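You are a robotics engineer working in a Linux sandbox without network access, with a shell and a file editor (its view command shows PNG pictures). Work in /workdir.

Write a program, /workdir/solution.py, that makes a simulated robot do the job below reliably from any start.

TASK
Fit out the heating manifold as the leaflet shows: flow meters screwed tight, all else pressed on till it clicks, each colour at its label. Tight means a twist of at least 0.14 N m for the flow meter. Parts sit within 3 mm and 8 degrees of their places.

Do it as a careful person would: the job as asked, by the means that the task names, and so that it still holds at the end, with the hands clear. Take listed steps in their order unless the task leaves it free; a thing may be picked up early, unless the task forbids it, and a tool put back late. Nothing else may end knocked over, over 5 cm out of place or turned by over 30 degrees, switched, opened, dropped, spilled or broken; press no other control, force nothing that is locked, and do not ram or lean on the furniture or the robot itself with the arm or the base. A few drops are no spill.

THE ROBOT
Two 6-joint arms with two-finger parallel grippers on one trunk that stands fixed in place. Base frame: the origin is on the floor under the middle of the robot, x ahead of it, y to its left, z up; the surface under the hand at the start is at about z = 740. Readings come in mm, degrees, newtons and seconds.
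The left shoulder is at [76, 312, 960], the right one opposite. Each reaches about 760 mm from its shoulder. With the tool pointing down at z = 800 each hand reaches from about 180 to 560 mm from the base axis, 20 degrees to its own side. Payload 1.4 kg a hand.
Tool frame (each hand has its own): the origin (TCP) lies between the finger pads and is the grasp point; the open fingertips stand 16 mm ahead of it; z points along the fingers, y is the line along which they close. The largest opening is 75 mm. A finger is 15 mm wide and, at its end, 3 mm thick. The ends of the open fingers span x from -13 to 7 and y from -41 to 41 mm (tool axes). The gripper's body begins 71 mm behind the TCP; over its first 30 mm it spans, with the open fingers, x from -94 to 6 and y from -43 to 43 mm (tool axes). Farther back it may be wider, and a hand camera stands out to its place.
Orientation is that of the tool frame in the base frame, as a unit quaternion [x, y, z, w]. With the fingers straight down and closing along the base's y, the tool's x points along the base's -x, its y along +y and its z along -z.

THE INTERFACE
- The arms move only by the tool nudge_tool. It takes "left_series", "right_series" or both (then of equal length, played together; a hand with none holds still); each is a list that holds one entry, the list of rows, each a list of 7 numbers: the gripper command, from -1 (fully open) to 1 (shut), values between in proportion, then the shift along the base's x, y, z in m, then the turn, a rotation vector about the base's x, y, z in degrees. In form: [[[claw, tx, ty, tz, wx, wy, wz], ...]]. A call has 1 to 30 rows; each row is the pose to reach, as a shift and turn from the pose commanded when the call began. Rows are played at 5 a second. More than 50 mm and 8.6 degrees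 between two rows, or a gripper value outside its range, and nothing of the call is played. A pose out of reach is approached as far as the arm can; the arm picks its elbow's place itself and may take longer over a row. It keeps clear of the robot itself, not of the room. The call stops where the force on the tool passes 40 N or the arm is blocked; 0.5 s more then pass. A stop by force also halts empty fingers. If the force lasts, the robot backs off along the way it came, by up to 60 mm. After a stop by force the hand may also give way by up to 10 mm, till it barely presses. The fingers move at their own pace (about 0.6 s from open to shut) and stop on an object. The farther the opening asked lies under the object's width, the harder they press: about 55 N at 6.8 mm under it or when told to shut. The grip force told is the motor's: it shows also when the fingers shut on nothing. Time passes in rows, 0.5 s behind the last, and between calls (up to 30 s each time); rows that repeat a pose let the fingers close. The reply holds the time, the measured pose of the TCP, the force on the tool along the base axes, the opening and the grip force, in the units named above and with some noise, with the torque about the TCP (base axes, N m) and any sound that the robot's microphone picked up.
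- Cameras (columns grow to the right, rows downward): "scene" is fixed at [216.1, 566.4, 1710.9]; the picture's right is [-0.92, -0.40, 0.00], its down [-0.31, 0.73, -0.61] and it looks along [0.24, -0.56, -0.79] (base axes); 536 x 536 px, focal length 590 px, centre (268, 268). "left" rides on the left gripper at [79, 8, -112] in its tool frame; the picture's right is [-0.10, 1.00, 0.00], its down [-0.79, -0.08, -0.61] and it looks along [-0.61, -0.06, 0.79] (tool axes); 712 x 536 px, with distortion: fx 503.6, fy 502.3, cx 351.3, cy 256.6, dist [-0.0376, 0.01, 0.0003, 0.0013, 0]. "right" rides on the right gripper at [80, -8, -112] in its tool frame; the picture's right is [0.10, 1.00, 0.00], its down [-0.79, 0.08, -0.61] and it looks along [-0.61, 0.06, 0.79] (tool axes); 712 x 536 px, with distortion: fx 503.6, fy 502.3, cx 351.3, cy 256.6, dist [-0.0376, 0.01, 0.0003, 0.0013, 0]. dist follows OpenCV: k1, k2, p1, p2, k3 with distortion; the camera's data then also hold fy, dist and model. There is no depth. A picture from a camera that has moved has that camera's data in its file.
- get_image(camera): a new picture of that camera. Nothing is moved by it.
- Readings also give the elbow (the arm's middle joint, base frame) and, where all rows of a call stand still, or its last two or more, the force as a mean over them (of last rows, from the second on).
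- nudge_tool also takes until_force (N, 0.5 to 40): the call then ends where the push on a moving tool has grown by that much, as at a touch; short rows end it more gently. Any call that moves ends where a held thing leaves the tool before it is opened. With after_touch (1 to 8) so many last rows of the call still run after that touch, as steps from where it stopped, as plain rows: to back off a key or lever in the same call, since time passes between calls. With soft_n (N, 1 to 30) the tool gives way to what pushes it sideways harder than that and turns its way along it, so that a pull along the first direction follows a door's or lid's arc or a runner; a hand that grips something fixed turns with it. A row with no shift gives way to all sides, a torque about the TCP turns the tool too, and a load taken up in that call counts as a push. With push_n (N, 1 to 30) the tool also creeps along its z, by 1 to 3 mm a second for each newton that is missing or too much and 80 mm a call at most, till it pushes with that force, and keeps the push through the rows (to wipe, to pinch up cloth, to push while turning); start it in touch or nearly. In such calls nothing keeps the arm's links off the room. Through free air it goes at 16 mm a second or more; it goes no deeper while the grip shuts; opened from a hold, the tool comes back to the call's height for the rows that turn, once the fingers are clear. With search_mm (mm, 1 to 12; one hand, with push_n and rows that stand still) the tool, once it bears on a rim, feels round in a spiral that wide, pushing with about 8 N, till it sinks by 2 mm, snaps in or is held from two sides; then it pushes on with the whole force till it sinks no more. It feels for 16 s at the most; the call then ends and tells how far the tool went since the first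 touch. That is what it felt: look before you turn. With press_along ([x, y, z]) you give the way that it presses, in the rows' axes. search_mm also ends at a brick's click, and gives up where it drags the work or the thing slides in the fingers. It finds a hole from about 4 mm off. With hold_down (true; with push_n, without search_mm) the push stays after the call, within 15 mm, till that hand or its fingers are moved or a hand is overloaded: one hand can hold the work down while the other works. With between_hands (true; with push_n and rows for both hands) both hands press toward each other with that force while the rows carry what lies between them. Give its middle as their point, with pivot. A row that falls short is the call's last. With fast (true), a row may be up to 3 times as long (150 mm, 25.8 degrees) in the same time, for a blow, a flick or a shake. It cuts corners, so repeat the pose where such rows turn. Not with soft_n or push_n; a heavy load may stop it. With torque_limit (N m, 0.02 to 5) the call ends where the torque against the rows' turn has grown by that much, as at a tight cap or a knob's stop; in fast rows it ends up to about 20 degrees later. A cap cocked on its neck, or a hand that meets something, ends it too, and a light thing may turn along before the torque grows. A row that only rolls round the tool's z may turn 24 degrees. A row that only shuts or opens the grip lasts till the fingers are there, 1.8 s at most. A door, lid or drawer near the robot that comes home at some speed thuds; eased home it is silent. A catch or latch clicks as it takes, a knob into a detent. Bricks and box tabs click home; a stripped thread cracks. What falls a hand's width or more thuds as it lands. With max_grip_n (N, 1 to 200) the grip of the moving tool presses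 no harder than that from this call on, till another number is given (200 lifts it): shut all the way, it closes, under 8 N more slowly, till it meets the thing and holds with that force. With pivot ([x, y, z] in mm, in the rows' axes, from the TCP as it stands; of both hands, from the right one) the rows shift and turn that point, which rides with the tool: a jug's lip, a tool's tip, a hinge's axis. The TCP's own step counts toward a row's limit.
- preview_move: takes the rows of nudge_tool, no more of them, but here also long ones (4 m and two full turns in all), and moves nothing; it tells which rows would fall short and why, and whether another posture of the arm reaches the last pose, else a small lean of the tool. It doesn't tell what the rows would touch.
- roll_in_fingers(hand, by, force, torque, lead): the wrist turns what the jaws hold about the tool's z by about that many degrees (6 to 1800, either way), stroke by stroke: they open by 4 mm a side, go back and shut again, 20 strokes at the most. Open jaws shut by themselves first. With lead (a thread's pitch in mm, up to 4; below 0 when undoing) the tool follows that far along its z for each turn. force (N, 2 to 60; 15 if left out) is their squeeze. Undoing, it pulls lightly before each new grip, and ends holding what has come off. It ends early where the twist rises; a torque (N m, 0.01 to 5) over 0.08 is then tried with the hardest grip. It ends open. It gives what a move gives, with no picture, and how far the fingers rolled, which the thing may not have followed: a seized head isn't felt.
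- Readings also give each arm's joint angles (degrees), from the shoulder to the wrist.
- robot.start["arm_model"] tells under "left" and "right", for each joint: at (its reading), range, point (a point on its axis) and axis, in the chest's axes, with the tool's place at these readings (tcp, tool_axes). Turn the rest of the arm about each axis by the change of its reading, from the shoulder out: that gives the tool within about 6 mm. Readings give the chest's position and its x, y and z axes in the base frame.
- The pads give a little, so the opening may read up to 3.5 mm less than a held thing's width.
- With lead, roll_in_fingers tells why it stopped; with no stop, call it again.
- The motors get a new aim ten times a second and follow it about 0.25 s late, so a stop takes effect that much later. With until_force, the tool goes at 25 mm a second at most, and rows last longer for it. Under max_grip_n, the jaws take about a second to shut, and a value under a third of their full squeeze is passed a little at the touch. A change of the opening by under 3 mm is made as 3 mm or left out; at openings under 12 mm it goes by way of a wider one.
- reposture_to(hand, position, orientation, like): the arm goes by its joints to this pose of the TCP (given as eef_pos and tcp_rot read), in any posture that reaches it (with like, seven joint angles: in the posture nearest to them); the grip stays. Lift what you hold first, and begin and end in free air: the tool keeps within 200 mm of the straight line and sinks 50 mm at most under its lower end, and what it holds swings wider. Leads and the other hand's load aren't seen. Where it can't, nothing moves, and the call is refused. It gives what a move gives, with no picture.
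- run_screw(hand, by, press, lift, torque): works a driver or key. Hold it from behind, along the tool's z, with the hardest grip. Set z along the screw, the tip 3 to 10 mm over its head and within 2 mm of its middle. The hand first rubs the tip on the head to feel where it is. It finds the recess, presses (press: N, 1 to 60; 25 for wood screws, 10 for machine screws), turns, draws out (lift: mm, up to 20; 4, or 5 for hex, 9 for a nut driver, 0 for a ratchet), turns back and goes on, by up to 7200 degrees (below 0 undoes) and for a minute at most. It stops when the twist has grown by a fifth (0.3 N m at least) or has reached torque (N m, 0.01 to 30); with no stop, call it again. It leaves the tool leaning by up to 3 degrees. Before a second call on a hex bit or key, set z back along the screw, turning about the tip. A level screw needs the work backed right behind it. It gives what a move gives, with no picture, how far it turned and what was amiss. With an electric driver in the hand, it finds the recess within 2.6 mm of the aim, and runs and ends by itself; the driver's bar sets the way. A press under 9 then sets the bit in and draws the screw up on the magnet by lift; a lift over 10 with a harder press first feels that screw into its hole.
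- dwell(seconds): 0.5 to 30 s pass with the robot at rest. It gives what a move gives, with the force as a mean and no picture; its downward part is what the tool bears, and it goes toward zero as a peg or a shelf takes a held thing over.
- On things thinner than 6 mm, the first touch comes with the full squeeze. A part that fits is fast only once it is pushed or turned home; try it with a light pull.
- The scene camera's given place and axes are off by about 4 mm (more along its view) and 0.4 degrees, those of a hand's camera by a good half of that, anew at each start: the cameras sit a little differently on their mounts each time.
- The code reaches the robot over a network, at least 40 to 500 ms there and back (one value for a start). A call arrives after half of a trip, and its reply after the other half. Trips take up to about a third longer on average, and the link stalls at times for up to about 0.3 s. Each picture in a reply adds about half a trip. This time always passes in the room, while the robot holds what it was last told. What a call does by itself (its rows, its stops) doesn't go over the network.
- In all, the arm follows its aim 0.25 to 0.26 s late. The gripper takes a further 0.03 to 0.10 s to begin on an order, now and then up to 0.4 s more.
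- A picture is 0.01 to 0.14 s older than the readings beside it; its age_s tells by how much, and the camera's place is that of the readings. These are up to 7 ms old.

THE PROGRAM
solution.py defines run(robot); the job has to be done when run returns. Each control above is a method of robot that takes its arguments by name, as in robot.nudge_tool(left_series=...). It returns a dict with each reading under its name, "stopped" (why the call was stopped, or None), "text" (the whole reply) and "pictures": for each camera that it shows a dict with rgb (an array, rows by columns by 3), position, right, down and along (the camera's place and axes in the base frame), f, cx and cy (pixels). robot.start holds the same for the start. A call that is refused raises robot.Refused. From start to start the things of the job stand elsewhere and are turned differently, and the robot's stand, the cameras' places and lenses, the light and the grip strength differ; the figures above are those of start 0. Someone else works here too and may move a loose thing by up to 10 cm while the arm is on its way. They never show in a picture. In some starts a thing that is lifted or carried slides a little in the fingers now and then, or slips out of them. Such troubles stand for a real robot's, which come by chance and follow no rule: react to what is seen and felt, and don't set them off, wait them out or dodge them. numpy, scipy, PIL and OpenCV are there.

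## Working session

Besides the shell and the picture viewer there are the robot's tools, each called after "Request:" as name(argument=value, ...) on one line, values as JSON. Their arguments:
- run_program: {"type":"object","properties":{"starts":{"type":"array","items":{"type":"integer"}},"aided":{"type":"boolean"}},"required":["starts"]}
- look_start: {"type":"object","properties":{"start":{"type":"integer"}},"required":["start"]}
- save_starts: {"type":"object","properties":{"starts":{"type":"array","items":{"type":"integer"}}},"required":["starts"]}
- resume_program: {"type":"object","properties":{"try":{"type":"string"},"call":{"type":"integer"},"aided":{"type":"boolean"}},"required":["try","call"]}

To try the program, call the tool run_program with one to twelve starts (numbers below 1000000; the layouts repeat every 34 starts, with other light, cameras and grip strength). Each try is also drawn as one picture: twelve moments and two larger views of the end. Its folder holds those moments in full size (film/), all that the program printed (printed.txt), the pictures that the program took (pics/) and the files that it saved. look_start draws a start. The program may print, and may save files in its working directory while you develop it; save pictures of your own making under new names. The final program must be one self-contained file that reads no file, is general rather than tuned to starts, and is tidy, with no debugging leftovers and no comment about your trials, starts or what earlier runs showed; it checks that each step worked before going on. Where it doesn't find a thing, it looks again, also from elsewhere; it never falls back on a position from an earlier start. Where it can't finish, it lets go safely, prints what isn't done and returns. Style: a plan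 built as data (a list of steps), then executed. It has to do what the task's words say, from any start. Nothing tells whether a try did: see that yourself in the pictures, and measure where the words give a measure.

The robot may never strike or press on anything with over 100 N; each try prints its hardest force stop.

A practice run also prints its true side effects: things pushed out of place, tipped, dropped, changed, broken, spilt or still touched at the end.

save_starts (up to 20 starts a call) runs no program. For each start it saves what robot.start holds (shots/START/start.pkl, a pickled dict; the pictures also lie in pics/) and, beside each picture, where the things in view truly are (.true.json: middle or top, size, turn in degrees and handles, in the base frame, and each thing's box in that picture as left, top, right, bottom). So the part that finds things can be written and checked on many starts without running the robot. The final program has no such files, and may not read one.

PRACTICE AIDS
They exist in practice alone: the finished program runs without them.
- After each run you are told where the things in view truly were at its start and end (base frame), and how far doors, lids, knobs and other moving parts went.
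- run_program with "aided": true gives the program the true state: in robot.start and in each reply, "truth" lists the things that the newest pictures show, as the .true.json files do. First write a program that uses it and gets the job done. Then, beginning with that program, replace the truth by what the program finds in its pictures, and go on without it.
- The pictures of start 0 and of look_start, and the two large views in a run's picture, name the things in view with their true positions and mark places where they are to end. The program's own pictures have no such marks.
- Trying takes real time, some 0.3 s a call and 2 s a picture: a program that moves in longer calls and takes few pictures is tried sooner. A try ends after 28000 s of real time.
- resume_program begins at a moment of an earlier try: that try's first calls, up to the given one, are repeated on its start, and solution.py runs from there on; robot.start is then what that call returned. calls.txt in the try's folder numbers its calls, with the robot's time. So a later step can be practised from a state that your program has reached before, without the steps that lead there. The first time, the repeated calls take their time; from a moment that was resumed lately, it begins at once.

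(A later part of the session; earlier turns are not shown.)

```bash
cd /workdir; cat src/c_vision.py src/d_things.py
```

```text
# ------------------------------------------------------------------ vision

# The ranges of hue, of saturation, of brightness, and of the brightness as a
# share of that of the surroundings.
ANY = (0, 999)
COLOURS = {
    "red": ((340, 372), (0.42, 1), (25, 999), ANY),
    "pink": ((335, 380), (0.14, 0.7), (60, 999), ANY),
    "orange": ((14, 35), (0.5, 1), (60, 999), ANY),
    "yellow": ((38, 64), (0.48, 1), (60, 999), ANY),
    "green": ((85, 160), (0.28, 1), (30, 999), ANY),
    "blue": ((198, 236), (0.42, 1), (30, 999), ANY),
    "purple": ((250, 305), (0.28, 1), (30, 999), ANY),
    "brass": ((22, 62), (0.45, 1), (20, 999), ANY),
    "white": (ANY, (0, 0.22), (80, 999), (0.95, 9)),
    "grey": (ANY, (0, 0.38), (55, 999), (0.8, 9)),
    "black": (ANY, (0, 0.55), (0, 110), (0, 0.75)),
}


@dataclass
class Shape:
    """What a thing looks like and what room it takes, in its own frame."""
    edges: np.ndarray       # rows of a point and the way the edge runs there
    cones: list             # (r0, z0, r1, z1), whose sides show as outlines
    solids: np.ndarray
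    marks: list             # (colour names, points that show one of them)
    piece: tuple = None     # the size of the pieces that a large thing is sought in

    def outline(self, eye):
        rows = [self.edges]
        bearing, far = np.arctan2(eye[1], eye[0]), np.hypot(eye[0], eye[1])
        for r0, z0, r1, z1 in self.cones:
            cosine = (r0 + (r1 - r0) * (eye[2] - z0) / (z1 - z0)) / far
            if abs(cosine) < 0.95:
                for a in bearing + np.array([1, -1]) * np.arccos(cosine):
                    way = np.array([np.cos(a), np.sin(a), 0])
                    rows.append(line(r0 * way + z0 * UP, r1 * way + z1 * UP))
        return np.vstack(rows)

    def spots(self, rotation, places, eye):
        """Each mark's names, and its points for the thing at each place.
        The marks of a round thing are turned so that their x faces the eye."""
        axes = rotation.T
        if self.cones:
            side = unit(np.cross(axes[2], eye - places))
            axes = np.stack(np.broadcast_arrays(np.cross(side, axes[2]), side, axes[2]), 1)
        return [(names, places[:, None] + points @ axes) for names, points in self.marks]


def arcs(*rings):
    """Points on the near side of rings, each given as (radius, z)."""
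    return np.vstack([ring(radius, z, 12)[[-2, -1, 0, 1, 2]] for radius, z in rings])


def line(start, end, pitch=2.0):
    start, end = np.array(start, float), np.array(end, float)
    count = max(1, int(np.linalg.norm(end - start) / pitch))
    along = (np.arange(count)[:, None] + 0.75) / (count + 0.5)
    return np.c_[start + along * (end - start),
                 np.tile(unit(end - start), (count, 1))]


def loop(corners, pitch=2.0):
    return np.vstack([line(a, b, pitch)
                      for a, b in zip(corners, np.roll(corners, -1, 0))])


def circle(radius, z, x=0.0, y=0.0, pitch=2.5):
    ways = ring(1, 0, max(8, int(2 * np.pi * radius / pitch)))
    return np.c_[ways * radius + (x, y, z), np.cross(UP, ways)]


def freedom(x=0, y=0, z=0, tilt=0, yaw=0, axes=np.eye(3)):
    """How far a guessed pose may be off, as columns of steps."""
    return np.kron(np.eye(2), axes) * (x, y, z, tilt, tilt, yaw)


@dataclass
class Fit:
    pose: np.ndarray
    support: float = 0.0            # how much of the outline was found, 0 to 1
    count: int = 0                  # how many of its points were in view
    stray: float = 0.0              # how far from the guess, in its freedoms
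    information: np.ndarray = None  # what the picture tells about the step


class View:
    """A hand camera's picture, with the camera's pose in the world."""

    GRIPPER_ROWS = 0.22     # the bottom of each picture shows the grey gripper

    def __init__(self, picture, camera, fingers):
        self.pose, self.fingers = camera, fingers
        self.focal = np.array([picture["f"], picture.get("fy", picture["f"])])
        self.centre = np.array([picture["cx"], picture["cy"]])
        self.distortion = picture.get("dist", np.zeros(5))
        rgb = picture["rgb"].astype(np.float32)
        height, width = rgb.shape[:2]
        self.size = np.array([width, height * (1 - self.GRIPPER_ROWS)])
        grey = rgb[-30:, width // 3:2 * width // 3].mean((0, 1))
        self.rgb = cv2.GaussianBlur(rgb * (grey.mean() / grey)**0.6, (0, 0), 0.7)
        soft = cv2.GaussianBlur(self.rgb, (0, 0), 0.9)
        hue, saturation, value = cv2.split(cv2.cvtColor(soft, cv2.COLOR_RGB2HSV))
        self.tones = hue, saturation, value, value / (cv2.blur(value, (91, 91)) + 1)
        du, dv = (cv2.Sobel(soft, -1, *way) / 8 for way in ((1, 0), (0, 1)))
        self.slopes = np.dstack(
            [(du * du).sum(2), (du * dv).sum(2), (dv * dv).sum(2)])
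        self.masks = {}

    @property
    def eye(self):
        return self.pose[:3, 3]

    def move_to(self, camera):
        self.fingers = placed(self.fingers, camera @ inverse(self.pose))
        self.pose = camera

    def project(self, points):
        local = (points - self.eye) @ self.pose[:3, :3]
        flat = local[..., :2] / np.maximum(local[..., 2:], 1e-3)
        x, y = np.moveaxis(np.clip(flat, -1.5, 1.5), -1, 0)
        k1, k2, p1, p2, k3 = self.distortion
        r2 = x * x + y * y
        gain = 1 + r2 * (k1 + r2 * (k2 + r2 * k3))
        return self.centre + self.focal * np.stack(
            [x * gain + 2 * p1 * x * y + p2 * (r2 + 2 * x * x),
             y * gain + p1 * (r2 + 2 * y * y) + 2 * p2 * x * y], -1)

    def frames(self, points):
        pixels = self.project(points)
        return ((pixels > 4) & (pixels < self.size - 5)).all(1)

    def sees(self, points, solids):
        """Which points are in the picture and not behind anything."""
        seen = self.frames(points)
        seen[seen] = ~hidden(self.fingers, points[seen], self.eye, 1.5)
        seen[seen] = ~hidden(solids, points[seen], self.eye)
        return seen

    @staticmethod
    def sample(image, pixels):
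        flat = pixels.reshape(len(pixels), -1, 2).astype(np.float32)
        values = np.concatenate([
            cv2.remap(image, flat[i:i + 30000], None, cv2.INTER_LINEAR)
            for i in range(0, len(flat), 30000)])
        return values.reshape(pixels.shape[:-1] + image.shape[2:])

    def mask(self, name):
        if name not in self.masks:
            (low, high), *ranges = COLOURS[name]
            found = (self.tones[0] - low) % 360 <= high - low
            for tone, (low, high) in zip(self.tones[1:], ranges):
                found &= (tone >= low) & (tone <= high)
            found[int(self.size[1]):] = False
            self.masks[name] = found.astype(np.float32)
        return self.masks[name]

    def share(self, names, points):
        """The share of the points (last but one axis) with such a colour."""
        mask = np.max([self.mask(name) for name in names], 0)
        return self.sample(mask, self.project(points)).mean(-1)

    def colour_scores(self, shape, rotation, places):
        """How well the shape's colours show, for it standing at each place."""
        return np.array([self.share(*mark)
                         for mark in shape.spots(rotation, places, self.eye)])

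    def shown_colours(self, shape, where, others):
        """For each mark in view, the colour it shows best and how well."""
        shown = {}
        marks = shape.spots(where[:3, :3], where[None, :3, 3], self.eye)
        for index, (names, (points,)) in enumerate(marks):
            seen = self.sees(points, others)
            if seen.mean() >= 0.5:
                shown[index] = max((self.share([name], points[seen]), name)
                                   for name in names)
        return shown

    def edge_strength(self, pixels, normals):
        """0 to 1: how clear an edge with that normal shows at each pixel."""
        uu, uv, vv = np.moveaxis(self.sample(self.slopes, pixels), -1, 0)
        u, v = np.moveaxis(normals, -1, 0)
        across = np.maximum(uu * u * u + 2 * uv * u * v + vv * v * v, 0)
        along = np.maximum(uu + vv - across, 0)
        clear = np.maximum(np.sqrt(across) - 1.5 * np.sqrt(along) - 0.7, 0)
        return clear / (clear + 2.5)

    def nearest_edges(self, pixels, normals, reach):
        """How far along its normal each pixel's edge lies, and its weight."""
        steps = np.arange(-reach - 1, reach + 1.1, 0.5)
        spots = pixels[:, None] + steps[:, None] * normals[:, None]
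        aside = normals[:, None, ::-1] * (1, -1)
        colours = sum(self.sample(self.rgb, spots + k * aside)
                      for k in (-1, 0, 1)) / 3
        rise = np.linalg.norm(colours[:, 3:] - colours[:, :-3], axis=2)
        steps = (steps[4:-1] + steps[1:-4]) / 2
        before, peak, after = rise[:, :-2], rise[:, 1:-1], rise[:, 2:]
        height = peak * (peak >= before) * (peak >= after)
        best = (np.sqrt(height) * np.exp(-0.5 * (steps / reach)**2)).argmax(1)
        at = np.arange(len(pixels)), best
        fine = (before - after)[at] / ((before + after - 2 * peak)[at] - 1e-6)
        return (steps[best] + np.clip(fine, -1, 1) / 4,
                np.clip((height[at] - 4) / 12, 0, 1))

    def trace(self, shape, where, others=None):
        """The outline's points, pixels and normals: all that face the camera,
        or, given the other things' solids, those that are in view."""
        rows = shape.outline(apply(inverse(where), self.eye))
        points = apply(where, rows[:, :3])
        seen = ~hidden(placed(shape.solids, where), points, self.eye)
        if others is not None:
            seen[seen] = self.sees(points[seen], others)
        points, ways = points[seen], rows[seen, 3:] @ where[:3, :3].T
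        pixels = self.project(points)
        ways = unit(self.project(points + 0.1 * ways) - pixels)
        return points, pixels, ways[:, ::-1] * (1, -1)

    def sweep(self, pixels, normals, reach, pieces):
        """Shifts each piece of an outline to where it lies best on the edges,
        and tells how far that takes each pixel along its normal."""
        span = np.arange(-reach, reach + 0.1, 1.0 if reach < 9 else 1.5)
        shifts = np.array(list(itertools.product(span, span)))
        strength = self.edge_strength(pixels + shifts[:, None], normals)
        strength *= 1 - 0.15 * (shifts**2).sum(1, keepdims=True) / reach**2
        offsets = np.zeros(len(pixels))
        for piece in np.unique(pieces):
            own = pieces == piece
            offsets[own] = normals[own] @ shifts[strength[:, own].sum(1).argmax()]
        return offsets

    def fit(self, shape, guess, free, others, sweep=0, pivot=None):
        """Lays the shape's outline on the picture's edges.

        free holds the guess's freedoms, as steps about the pivot, and sweep
        tells by how many pixels it may be off."""
        pivot = pose(guess[:3, 3] if pivot is None else pivot)
        amounts, where = np.zeros(free.shape[1]), guess
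        rounds = [("whole", sweep)] * (sweep > 0)
        if sweep > 12:
            rounds += [("pieces", 14), ("pieces", 7)] if shape.piece else [("whole", 6)]
        rounds += [("points", reach) for reach in (4, 3, 2, 1.5, 1.5)]
        for manner, reach in rounds:
            points, pixels, normals = self.trace(shape, where, others)
            if len(points) < 12:
                return Fit(guess)
            if manner == "points":
                offsets, weights = self.nearest_edges(pixels, normals, reach)
            else:
                pieces = np.zeros(len(points))
                if manner == "pieces":
                    pieces = apply(inverse(where), points) // shape.piece @ (50, 1, 0)
                offsets = self.sweep(pixels, normals, reach, pieces)
                weights = np.ones(len(points))
            scale = reach / 2.5
            pulls = np.stack([((self.project(points + 0.01 * way) - pixels)
                               * normals).sum(1) / 0.01 for way in np.eye(3)], 1)
            levers = points - pivot[:3, 3] - (free @ amounts)[:3]
            slopes = np.c_[pulls, np.radians(np.cross(levers, pulls))]
            rows, change = slopes @ free, np.zeros(len(amounts))
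            for loose in (3, 2, 1, 1):
                misses = (offsets - rows @ change) / (scale * loose)
                trust = weights / (1 + misses**2)**2 / max(1.0, scale)**2
                change = np.linalg.solve(
                    rows.T * trust @ rows + np.eye(len(amounts)),
                    rows.T * trust @ offsets - amounts)
            amounts = amounts + change
            where = moved(pivot, free @ amounts) @ inverse(pivot) @ guess
        spots = pixels + normals * (rows @ change)[:, None]
        return Fit(where, self.edge_strength(spots, normals).mean(), len(points),
                   np.linalg.norm(amounts), slopes.T * trust @ slopes)


# ------------------------------------------------------------ the gripper

# a finger's sections: z in the tool frame, x from, x to, thickness
FINGER = [(17, -5, 6.5, 2.5), (0, -20, 7, 6.5), (-20, -39, 7, 14),
          (-40, -62, 7, 26), (-50, -88, 7, 31), (-64, -88, 7, 31)]
WIDEST = 75.0


def finger_solids(gap):
    return np.array([
        solid([(x, side * (gap / 2 + y), z) for z, x0, x1, thick in pair
               for x in (x0, x1) for y in (0, thick)])
        for side in (1, -1) for pair in zip(FINGER, FINGER[1:])])


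@lru_cache
def hand_cloud(side, gap):
    """Points on the fingers, the gripper's body, the wrist and the camera."""
    sections = np.array(FINGER[::-1], float)
    points = []
    for z in np.r_[17:-42:-4.5, -50, -64]:
        x0, x1, thick = (np.interp(z, sections[:, 0], sections[:, i])
                         for i in (1, 2, 3))
        points += [(x, way * (gap / 2 + y), z) for way in (1, -1)
                   for x in np.linspace(x0, x1, 3 + int((x1 - x0) / 9))
                   for y in (0, thick)]
    body = grid(np.linspace(-94, 6, 8), np.linspace(-43, 43, 9), (-71, -92))
    wrist = [ring(32, z, 12) + (-44, 0, 0) for z in range(-105, -210, -25)]
    mount = np.array([87.5, 9 if side == "left" else -9, -123])
    camera = mount + grid(*[(-13, 0, 13)] * 3) @ spin(1, 38)
    stalk = line((-10, 0, -119), mount + 4 * UP, 10)[:, :3]
    return np.vstack([points, body, *wrist, camera, stalk])


# ------------------------------------------------------------ the manifold

# The world's origin lies under the manifold, midway between its four circuits.
FLOW_X, RETURN_X = -50.0, 50.0
FLOW_TOP, RETURN_TOP = 815.5, 851.0         # the rims of the sockets
CIRCUITS = (82.5, 27.5, -27.5, -82.5)
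STEM_Y, GAUGE_Y, VENT_Y = 202.5, 142.5, -137.5
BARS = {"red": (FLOW_X, FLOW_TOP), "blue": (RETURN_X, RETURN_TOP)}
ROOM_COLOURS = ("green", "yellow", "purple", "orange")


def label_corners(x, top, y, width, height):
    return np.array([(x - 18.6, y + a * width / 2, top - 31 + b * height / 2)
                     for a, b in ((1, 1), (-1, 1), (-1, -1), (1, -1))])


def label_spots(corners):
    """Points on a label, clear of its lettering."""
    middle = corners.mean(0)
    return middle + 0.8 * (loop(corners, 9)[:, :3] - middle)


ROOM_LABELS = [label_corners(RETURN_X, RETURN_TOP, y, 44.2, 22.2)
               for y in CIRCUITS]


def manifold_shape(rooms):
    """rooms holds the colours that each circuit's label may have."""
    edges = [loop(corners, 4) for corners in ROOM_LABELS]
    marks = list(zip(rooms, map(label_spots, ROOM_LABELS)))
    solids = []
    for colour, (x, top) in BARS.items():
        corners = label_corners(x, top, GAUGE_Y, 46.2, 16.4)
        edges.append(loop(corners, 4))
        marks.append(((colour,), label_spots(corners)))
        marks.append((("brass",), line((x, -150, top - 13), (x, 160, top - 13), 25)[:, :3]))
        sockets = [(GAUGE_Y, 10, 5.6), (VENT_Y, 13, 8.8)]
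        sockets += [(y, 13.3, 9.4) if x == FLOW_X else (y, 14.5, 0) for y in CIRCUITS]
        for y, outer, inner in sockets:
            rim = top if inner else top - 1.5
            edges += [circle(r, rim, x, y, 4) for r in (outer, inner) if r]
            solids.append(placed(frustum(outer, top - 14, outer, rim - 0.3), pose((x, y, 0))))
        edges.append(circle(10.5, top - 10.5, x, STEM_Y, 4))
        solids += [
            block((x - 18, x + 18), (-172, 175), (top - 49, top - 14)),
            block((x - 15, x + 15), (175, 250), (top - 47, top - 15)),
            block((x - 3, x + 3), (STEM_Y - 5, STEM_Y + 5), (top - 15, top + 1.5))]
    return Shape(np.vstack(edges), [], np.array(solids), marks, (100, 55, 1000))




# --------------------------------------------------------------- the parts

RACK_TOP = TABLE + 18.5
RACK_SIDE = 230.0           # the rack is looked for beyond this y


@dataclass(frozen=True)
class Grip:
    """Where the pads take a part."""
    width: float
    height: float           # of the pads' grasp point over the part's foot
    pad: float              # that point's z in the tool frame
    lowest: float           # the fingertips stay this high over the foot
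    turns: tuple = ()       # the tool's yaws on the part, where not any will do
    worth: float = 0.0      # below 0 for a grip that is second best
    skews: tuple = ()       # from how far off such a yaw the pads turn it straight


@dataclass(eq=False)
class Kind:
    """One kind of part.  Its frame has the origin at its foot and z up."""
    name: str
    shape: Shape
    grips: tuple
    radius: float
    height: float
    support: float          # the least support that a true sighting has
    rim: float              # how high over its seat it can first catch
    bite: float             # how high over its seat it rests once it is in
    spigot: float = 0.0     # how much of it is sunk when it stands in the rack
    colours: tuple = ()     # what it comes in, as shown by its first mark
    symmetry: float = 0.0   # the least turn that looks alike; 0 if it is round
    tilts: tuple = ()       # how it can come to lie when it falls
    spares: tuple = ()      # further grips, for righting it

    @property
    def cloud(self):
        return self.shape.outline(np.array([0, 1e4, 0]))[::4, :3]

    def resting(self, tilt):
        """Its pose when it rests on a plane with its middle over the origin."""
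        axes = spin(1, tilt)
        lowest = (self.shape.outline(np.array([0, 1e4, 0]))[:, :3] @ axes[2]).min()
        return pose((-axes[0, 2] * self.height / 2, 0, -lowest * (tilt > 0)), axes)


def turned_shape(cones, circles, marks):
    return Shape(np.vstack([circle(*c) for c in circles]), cones,
                 np.array([frustum(*c) for c in cones]), marks)


def handle_shape():
    hub = [(-7.4, -9.35), (7.4, -9.35), (7.4, 9.35), (-7.4, 9.35)]
    wing = [(9.35, 2.2), (27.6, 6.2), (27.6, 21.5), (20.3, 23.45), (9.35, 16.55)]
    edges = [loop([(x, y, z) for x, y in hub]) for z in (0, 17.45)]
    edges += [line((x, y, 0), (x, y, 17.45)) for x, y in hub]
    solids = [block((-7.4, 7.4), (-9.35, 9.35), (0, 17.45))]
    for side in (1, -1):
        faces = [[(x, side * y, z) for y, z in wing] for x in (-2.95, 2.95)]
        edges += [line(a, b) for face in faces for a, b in zip(face, face[1:])]
        edges += [line(faces[0][n], faces[1][n]) for n in (1, 2, 3)]
        solids.append(solid(faces[0] + faces[1]))
    spots = np.r_[grid((-5, 5), (-7, 7), (2, 15)), grid(0, (-25, -17, 17, 25), (9, 18))]
    return Shape(np.vstack(edges), [], np.array(solids), [(tuple(BARS), spots)])


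METER = Kind(
    "flow meter",
    turned_shape(
        [(7, 0, 7, 11.5), (12.7, 11.5, 12.7, 27.2), (7.9, 27.2, 7.9, 58)],
        [(7, 0), (12.6, 11.7), (7.9, 27.4)],
        [(("black",), arcs((11.5, 16), (11.5, 23), (10.5, 27))),
         (("pink",), ring(3, 52, 6))]),
    (Grip(25, 21, 9, 15),), 12.7, 60, 0.42, rim=11, bite=5, spigot=11.5,
    tilts=(90, 98), spares=(Grip(15.8, 40, 12, 30, worth=-2),))
COLLAR = Kind(
    "lock collar",
    turned_shape(
        [(17, 0.3, 17, 21.2)], [(17, 0.3), (17, 21.2), (8.5, 21.2)],
        [(("red",), np.r_[ring(13.5, 21, 10), arcs((15.5, 5))])]),
    (Grip(33, 13, 8, 3),), 17, 21, 0.55, rim=33, bite=2,
    tilts=(90, 180), spares=(Grip(33, 16, 12, 3, worth=-2), Grip(33, 6, 12, 0, worth=-2)))
HEAD = Kind(
    "valve head",
    turned_shape(
        [(19.1, 0, 19.1, 13), (20.9, 15.3, 20.9, 47.6), (20.9, 47.6, 17.9, 51.7)],
        [(19.1, 0), (20.9, 15.3), (20.9, 19.4), (20.9, 25.3), (17.9, 51.7), (8, 51.7)],
        [(ROOM_COLOURS, arcs((19.5, 33), (19.5, 42), (13, 52))),
         (("white",), ring(4, 52, 6))]),
    (Grip(41.5, 38, 5, 20), Grip(41.5, 42, 9, 20)), 21, 52, 0.4, rim=13, bite=6,
    colours=ROOM_COLOURS, tilts=(90, 180), spares=(Grip(41.5, 26, 10, 10, worth=-2),))
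GAUGE = Kind(
    "thermometer",
    turned_shape(
        [(4.5, 0, 4.5, 11.8), (20, 11.8, 20, 23.8)],
        [(4.5, 0), (20, 11.8), (20, 23.8), (17.1, 25)],
        [(tuple(BARS), arcs((19.5, 16), (19.5, 21))), (("white",), ring(10, 25, 10))]),
    (Grip(39.5, 20, 10, 13),), 20, 25, 0.55, rim=11.5, bite=6, spigot=11.8,
    colours=tuple(BARS), symmetry=360, tilts=(37, 90, 180),
    spares=(Grip(39.5, 15, 13, 0, worth=-2),))
HANDLE = Kind(
    "wing handle", handle_shape(),
    (Grip(14.5, 11, 10, 2.5, (90, -90), skews=(-22, -11, 11, 22)), Grip(55, 17, 9, 4, (0, 180), -8)),
    28, 24, 0.45, rim=12.3, bite=3, colours=tuple(BARS), symmetry=180,
    tilts=(90, 180), spares=(Grip(55, 19, 15, 4, (0, 180), -2), Grip(55, 9, 15, 0, (0, 180), -2)))
VENT = Kind(
    "air vent",
    turned_shape(
        [(7, 0, 7, 11.7), (15.9, 11.7, 15.9, 45.2), (15.9, 45.2, 12.9, 49.2),
         (4.8, 49.2, 4.8, 56.4)],
        [(7, 0), (15.9, 11.7), (12.9, 49.2), (4.8, 49.2), (4.8, 56.4)],
        [(("grey",), np.r_[ring(10.5, 49, 10), arcs((14.5, 38))]),
         (("black",), ring(2, 54, 5))]),
    (Grip(31.5, 33, 4, 14), Grip(31.5, 39, 9, 14)), 16, 57, 0.42, rim=11.5, bite=6,
    spigot=11.7, tilts=(90,))
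```

```bash
cd /workdir; cat src/e_calibration.py src/f_scene.py
```

```text
# ------------------------------------------------------------- calibration

class Calibration:
    """Where an arm truly is, learnt from its pictures of the manifold.

    The unknowns are each joint's offset, its give under load and its play,
    the arm's place in the world, and the camera's seat on the hand."""

    EXPECTED = np.r_[np.zeros(6), 0.04, 0.04, 0.025, 0.3, 0.3, 0.33,
                     0.16, 0, 0, 0, 0.1, 0.02, np.zeros(12)]
    SPREAD = np.r_[0.6, 0.6, 0.6, 3, 3, 3, 0.01, 0.012, 0.012, 0.06, 0.06, 0.06,
                   0.05, 0.01, 0.01, 0.03, 0.05, 0.03,
                   60, 60, 10, 1.5, 1.5, 4, 1.5, 1.5, 1.5, 0.25, 0.25, 0.25]
    USUAL_LOAD = np.array([0, 8, 5, 0, 0, 0])
    PLAY_LOAD = np.array([0.22, 1, 1, 0.12, 0.1, 0.1])
    SCATTER = np.array([0.45, 0.45, 0.45, 0.09, 0.09, 0.09])

    def __init__(self, chain):
        self.chain = chain
        self.values = self.EXPECTED.copy()
        self.covariance = np.diag(self.SPREAD**2)
        self.root = pose(chain.root + (-530, 80, 0))
        self.sights = []

    @property
    def base(self):
        return moved(self.root, self.values[18:24]) @ pose(-self.chain.root)

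    def terms(self, q, lag):
        load = self.chain.weight_torques(q) + Chain.STIFFNESS * lag
        return np.hstack([np.eye(6), np.diag(load - self.USUAL_LOAD),
                          np.diag(np.tanh(load / self.PLAY_LOAD))])

    def errors(self, q, lag):
        """True joint angles less read ones, when they trail the aim by lag."""
        return self.terms(q, lag) @ self.values[:18]

    def camera(self, q, terms, mount):
        """The camera's pose, and the step it takes with each unknown."""
        links, base = q + terms @ self.values[:18], self.base
        seat = moved(mount, self.values[24:])
        tool = base @ self.chain.tool(links)
        camera = tool @ seat
        lever = camera[:3, 3] - self.root[:3, 3] - self.values[18:21]
        by_base = np.eye(6)
        by_base[:3, 3:] = np.radians(np.cross(np.eye(3), lever)).T
        by_joint = np.kron(np.eye(2), base[:3, :3]) @ self.chain.jacobian(links, seat[:3, 3])
        return camera, np.hstack([by_joint @ terms, by_base,
                                  np.kron(np.eye(2), tool[:3, :3])])

    def doubt(self, q, terms, mount):
        """How far the camera may be off, as columns of steps."""
        slopes = self.camera(q, terms, mount)[1]
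        return np.linalg.cholesky(slopes @ self.covariance @ slopes.T
                                  + np.diag(self.SCATTER**2))

    def learn(self, q, terms, mount, camera, information):
        """Takes in a picture that was found to be taken from that pose."""
        weight = np.linalg.solve(
            np.eye(6) + information * self.SCATTER**2, information)
        self.sights.append((q, terms, mount, camera, weight))
        for _ in range(4):
            normal = np.diag(self.SPREAD**-2)
            pull = normal @ (self.EXPECTED - self.values)
            for *reading, camera, weight in self.sights:
                expected, slopes = self.camera(*reading)
                miss = step_between(expected, camera)
                if len(self.sights) > 4:
                    weight = weight / (1 + miss @ weight @ miss / 30)
                normal = normal + slopes.T @ weight @ slopes
                pull = pull + slopes.T @ weight @ miss
            self.covariance = np.linalg.inv(normal)
            self.values = self.values + self.covariance @ pull


# --------------------------------------------------------------- the scene

def peaks(scores, places, least, apart, most):
    """The indices of the best places, no two of them close together."""
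    found, scores = [], scores.copy()
    while len(found) < most and scores.max(initial=0) >= least:
        found.append(scores.argmax())
        scores[np.linalg.norm(places - places[found[-1]], axis=1) < apart] = 0
    return found


def in_rack(where):
    return where[2, 3] > TABLE + 3.5


@dataclass(eq=False)
class Part:
    kind: Kind
    colour: str
    pose: np.ndarray
    state: str = "loose"    # then "held", "seated" and "fast"
    clearness: float = 0.0  # how good the sighting was that placed it
    turned: float = 0.0     # how far it has been screwed in

    def __str__(self):
        return f"{self.colour} {self.kind.name}".strip()

    @property
    def solids(self):
        return placed(self.kind.shape.solids, self.pose)

    @property
    def middle(self):
        return apply(self.pose, self.kind.height / 2 * UP)

    @property
    def tilt(self):
        """Which of its ways to rest it has."""
        return min((0, *self.kind.tilts), key=lambda tilt: abs(tilt - tilt_of(self.pose)))

    def gap(self, other):
        """The distance between two parts as seen from above."""
        return np.linalg.norm((self.middle - other.middle)[:2])


class Scene:
    """What is known of the manifold and of the parts."""

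    KINDS = (METER, COLLAR, HEAD, GAUGE, HANDLE, VENT)
    PLACES = grid(np.arange(-340, 340, 3.5), np.arange(-580, 600, 3.5), 0)

    def __init__(self):
        self.parts = []
        self.votes = [dict.fromkeys(ROOM_COLOURS, 0.0) for _ in CIRCUITS]
        self.rooms = None
        self.rack = np.zeros((0, FACES, 4))
        self.manifold = manifold_shape([ROOM_COLOURS] * len(CIRCUITS))

    def solids(self, *but):
        return np.vstack([self.manifold.solids] + [
            p.solids for p in self.parts if p not in but and p.state != "held"])

    def obstacles(self, *but):
        """The things, the rack, and the strip where the leaflet leans back."""
        beside = [p.pose[1, 3] for p in self.parts if p.pose[0, 3] + p.kind.radius > 180]
        ends = (max([-270] + [y + 55 for y in beside if y < 0]),
                min([350] + [y - 55 for y in beside if y > 150]))
        leaflet = solid([(x, y, z) for y in ends for x, z in (
            (195, TABLE), (345, TABLE + 260), (420, TABLE))])
        return np.vstack([self.solids(*but), self.rack, [leaflet]])

    def outline_rack(self):
        """Takes the rack to reach a little beyond the parts that stand in it."""
        holes = [p.pose[:2, 3] for p in self.parts if in_rack(p.pose)]
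        if holes:
            middle, size, yaw = cv2.minAreaRect(np.float32(holes))
            x, y = np.array(size) / 2 + 27
            self.rack = placed([block((-x, x), (-y, y), (TABLE, RACK_TOP - 3))],
                               upright((*middle, 0), yaw))

    def loose(self, kind, colour=""):
        return [p for p in self.parts
                if (p.kind, p.colour, p.state) == (kind, colour, "loose")]

    def find_manifold(self, view, doubt):
        """The manifold as the view shows it, or None."""
        lever = FLOW_TOP * UP - view.eye
        sway = doubt[:3] + np.radians(np.cross(doubt[3:].T, lever)).T
        reach = min(2.5 * np.linalg.norm(sway, 2), 140)
        guesses = [np.eye(4)]
        if reach > 14:
            span = np.arange(-reach, reach, 5)
            places = grid(span, span, (-20, 0, 20))
            for yaw in (-6, 0, 6):
                scores = view.colour_scores(self.manifold, spin(2, yaw), places)
                guesses += [upright(places[i], yaw) for i in
                            peaks(scores.sum(0), places, 1.5, 30, 3)]
        others = self.solids()[len(self.manifold.solids):]
        best, most = None, 0
        for guess in guesses:
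            fit = Fit(guess, 1.0)
            for sweep in (20, 13) if reach > 6 else (8,):
                if fit.support > 0.3:
                    fit = view.fit(self.manifold, fit.pose, 1.5 * doubt, others,
                                   sweep, view.eye)
            worth = fit.support**4 * fit.count
            if fit.support > 0.5 and fit.count > 30 and worth > most and (
                    reach <= 14 or self.labels_agree(view, fit, others)):
                best, most = fit, worth
        return best

    def labels_agree(self, view, fit, others):
        """Whether the labels in view rule out that the fit is a circuit off."""
        shown = view.shown_colours(self.manifold, fit.pose, others)
        labels = {index: share for index, (share, name) in shown.items()
                  if name != "brass"}
        telling = [i for i in labels if len(self.manifold.marks[i][0]) == 1]
        return (fit.support > 0.6 and len(labels) > 1 and len(telling) > 0
                and min(labels.values()) > 0.35)

    def read_labels(self, view, where):
        """Counts the room labels' colours; settles them once all are clear."""
        for votes, corners in zip(self.votes, ROOM_LABELS):
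            spots = apply(where, label_spots(corners))
            spots = spots[view.sees(spots, placed(self.solids(), where))]
            if len(spots) > 6 and unit(view.eye - spots[0])[0] < -0.3:
                for name in votes:
                    votes[name] += view.share([name], spots)
        table = np.array([list(votes.values()) for votes in self.votes])
        rows, columns = linear_sum_assignment(-table)
        if np.sort(table[rows, columns])[1] > 0.5:
            self.rooms = [ROOM_COLOURS[c] for c in columns]
            self.manifold = manifold_shape([(name,) for name in self.rooms])

    def examine(self, view, kind, guess, others, spread=4.0, known=False):
        """The part of that kind near the guess, if the view shows one.
        Of a known part only the main colour has to show."""
        free = freedom(spread, spread, 1.5, 0, 10 * (kind is HANDLE))
        level = RACK_TOP if in_rack(guess) else TABLE
        others = np.vstack([others, [[(0, 0, 1, 0.5 - level)] * FACES]])
        fit = view.fit(kind.shape, guess, free, others, 2.5 * spread)
        shown = view.shown_colours(kind.shape, fit.pose, others)
        whole = (view.trace(kind.shape, fit.pose)[0][:, 2] >= level - 0.5).sum()
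        marks = range(1 if known else len(kind.shape.marks))
        if (fit.support < kind.support or fit.count < (0.4 if known else 0.55) * whole
                or any(shown.get(i, (0,))[0] < 0.5 + 0.3 * (kind is HANDLE) for i in marks)):
            return None
        where = self.read_dial(view, fit.pose) if kind is GAUGE else fit.pose
        far = np.linalg.norm(where[:3, 3] - view.eye)
        return Part(kind, shown[0][1] if kind.colours else "", where,
                    clearness=fit.support * fit.count / whole * 300 / far)

    @staticmethod
    def read_dial(view, where):
        """A thermometer's pose, turned so that its scale reads from the -x side."""
        def brightness(angles, radii):
            spots = [spin(2, a) @ (r, 0, 25) for a in angles for r in radii]
            return view.sample(view.tones[2], view.project(apply(where, spots))).mean()

        def contrast(turn):
            ticks, needle = turn + np.linspace(-120, 120, 9), np.array([turn + 60])
            return (brightness(ticks + 15, (14, 15)) - brightness(ticks, (14, 15))
                    + brightness(needle + (-25, 25), (6, 8, 10)) - brightness(needle, (6, 8, 10)))

        return where @ upright((0, 0, 0), max(range(0, 360, 2), key=contrast))

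    def candidates(self, view, kind, places, others):
        """The poses among the places at which the kind's colours show best."""
        names, points = kind.shape.marks[0]
        patch = grid((-8, 0, 8), (-8, 0, 8), points[0, 2])
        places = places[view.share(names, places[:, None] + patch) > 0.05]
        if not len(places):
            return []
        yaws = np.arange(0, 180, 12) if kind is HANDLE else np.zeros(1)
        scores = np.array([view.colour_scores(kind.shape, spin(2, yaw), places).min(0)
                           for yaw in yaws])
        yaws, scores = yaws[scores.argmax(0)], scores.max(0)
        likely = scores > 0.55
        scores[likely] *= view.sees(places[likely] + kind.height * UP, others)
        return [upright(places[i], yaws[i])
                for i in peaks(scores, places, 0.55, 0.8 * kind.radius, 14)]

    def sightings(self, view):
        """The parts that the view shows standing on the table or in the rack."""
        others = self.solids(*[p for p in self.parts if p.state == "loose"])
        near = self.PLACES + (TABLE + 25) * UP
        near = self.PLACES[(np.linalg.norm(near - view.eye, axis=1) < 560)
                           & view.frames(near)]
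        found = []
        for kind in self.KINDS if len(near) else ():
            level = np.full(len(near), TABLE)
            if kind.spigot:
                level[near[:, 1] > RACK_SIDE] = RACK_TOP - kind.spigot
            found += [self.examine(view, kind, guess, others) for guess in
                      self.candidates(view, kind, near + level[:, None] * UP, others)]
        kept = []
        for part in sorted(filter(None, found), key=lambda p: -p.clearness):
            if all(part.gap(other) > 24 for other in kept):
                kept.append(part)
        return kept

    def take_stock(self, view):
        """Brings the list of loose parts up to date with the view."""
        unseen = [p for p in self.parts if p.state == "loose"]
        for new in self.sightings(view):
            near = [p for p in self.parts if p.state == "loose"
                    and p.gap(new) < 24]
            same = [p for p in near if str(p) == str(new)]
            if same and (new.clearness > 0.8 * same[0].clearness
                         or same[0].gap(new) > 6):
                same[0].pose, same[0].clearness = new.pose, new.clearness
            elif all(p.clearness < new.clearness for p in near) and not same:
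                self.parts = [p for p in self.parts if p not in near] + [new]
            unseen = [p for p in unseen if p not in same]
        gone = [p for p in unseen if self.is_gone(view, p)]
        self.parts = [p for p in self.parts if p not in gone]

    def is_gone(self, view, part):
        """Whether the part's place is in plain view, and its colour is not."""
        names, (points,) = part.kind.shape.spots(
            part.pose[:3, :3], part.pose[None, :3, 3], view.eye)[0]
        return (view.sees(points, self.solids(part)).all()
                and view.share([part.colour] if part.colour else names, points) < 0.25)
```

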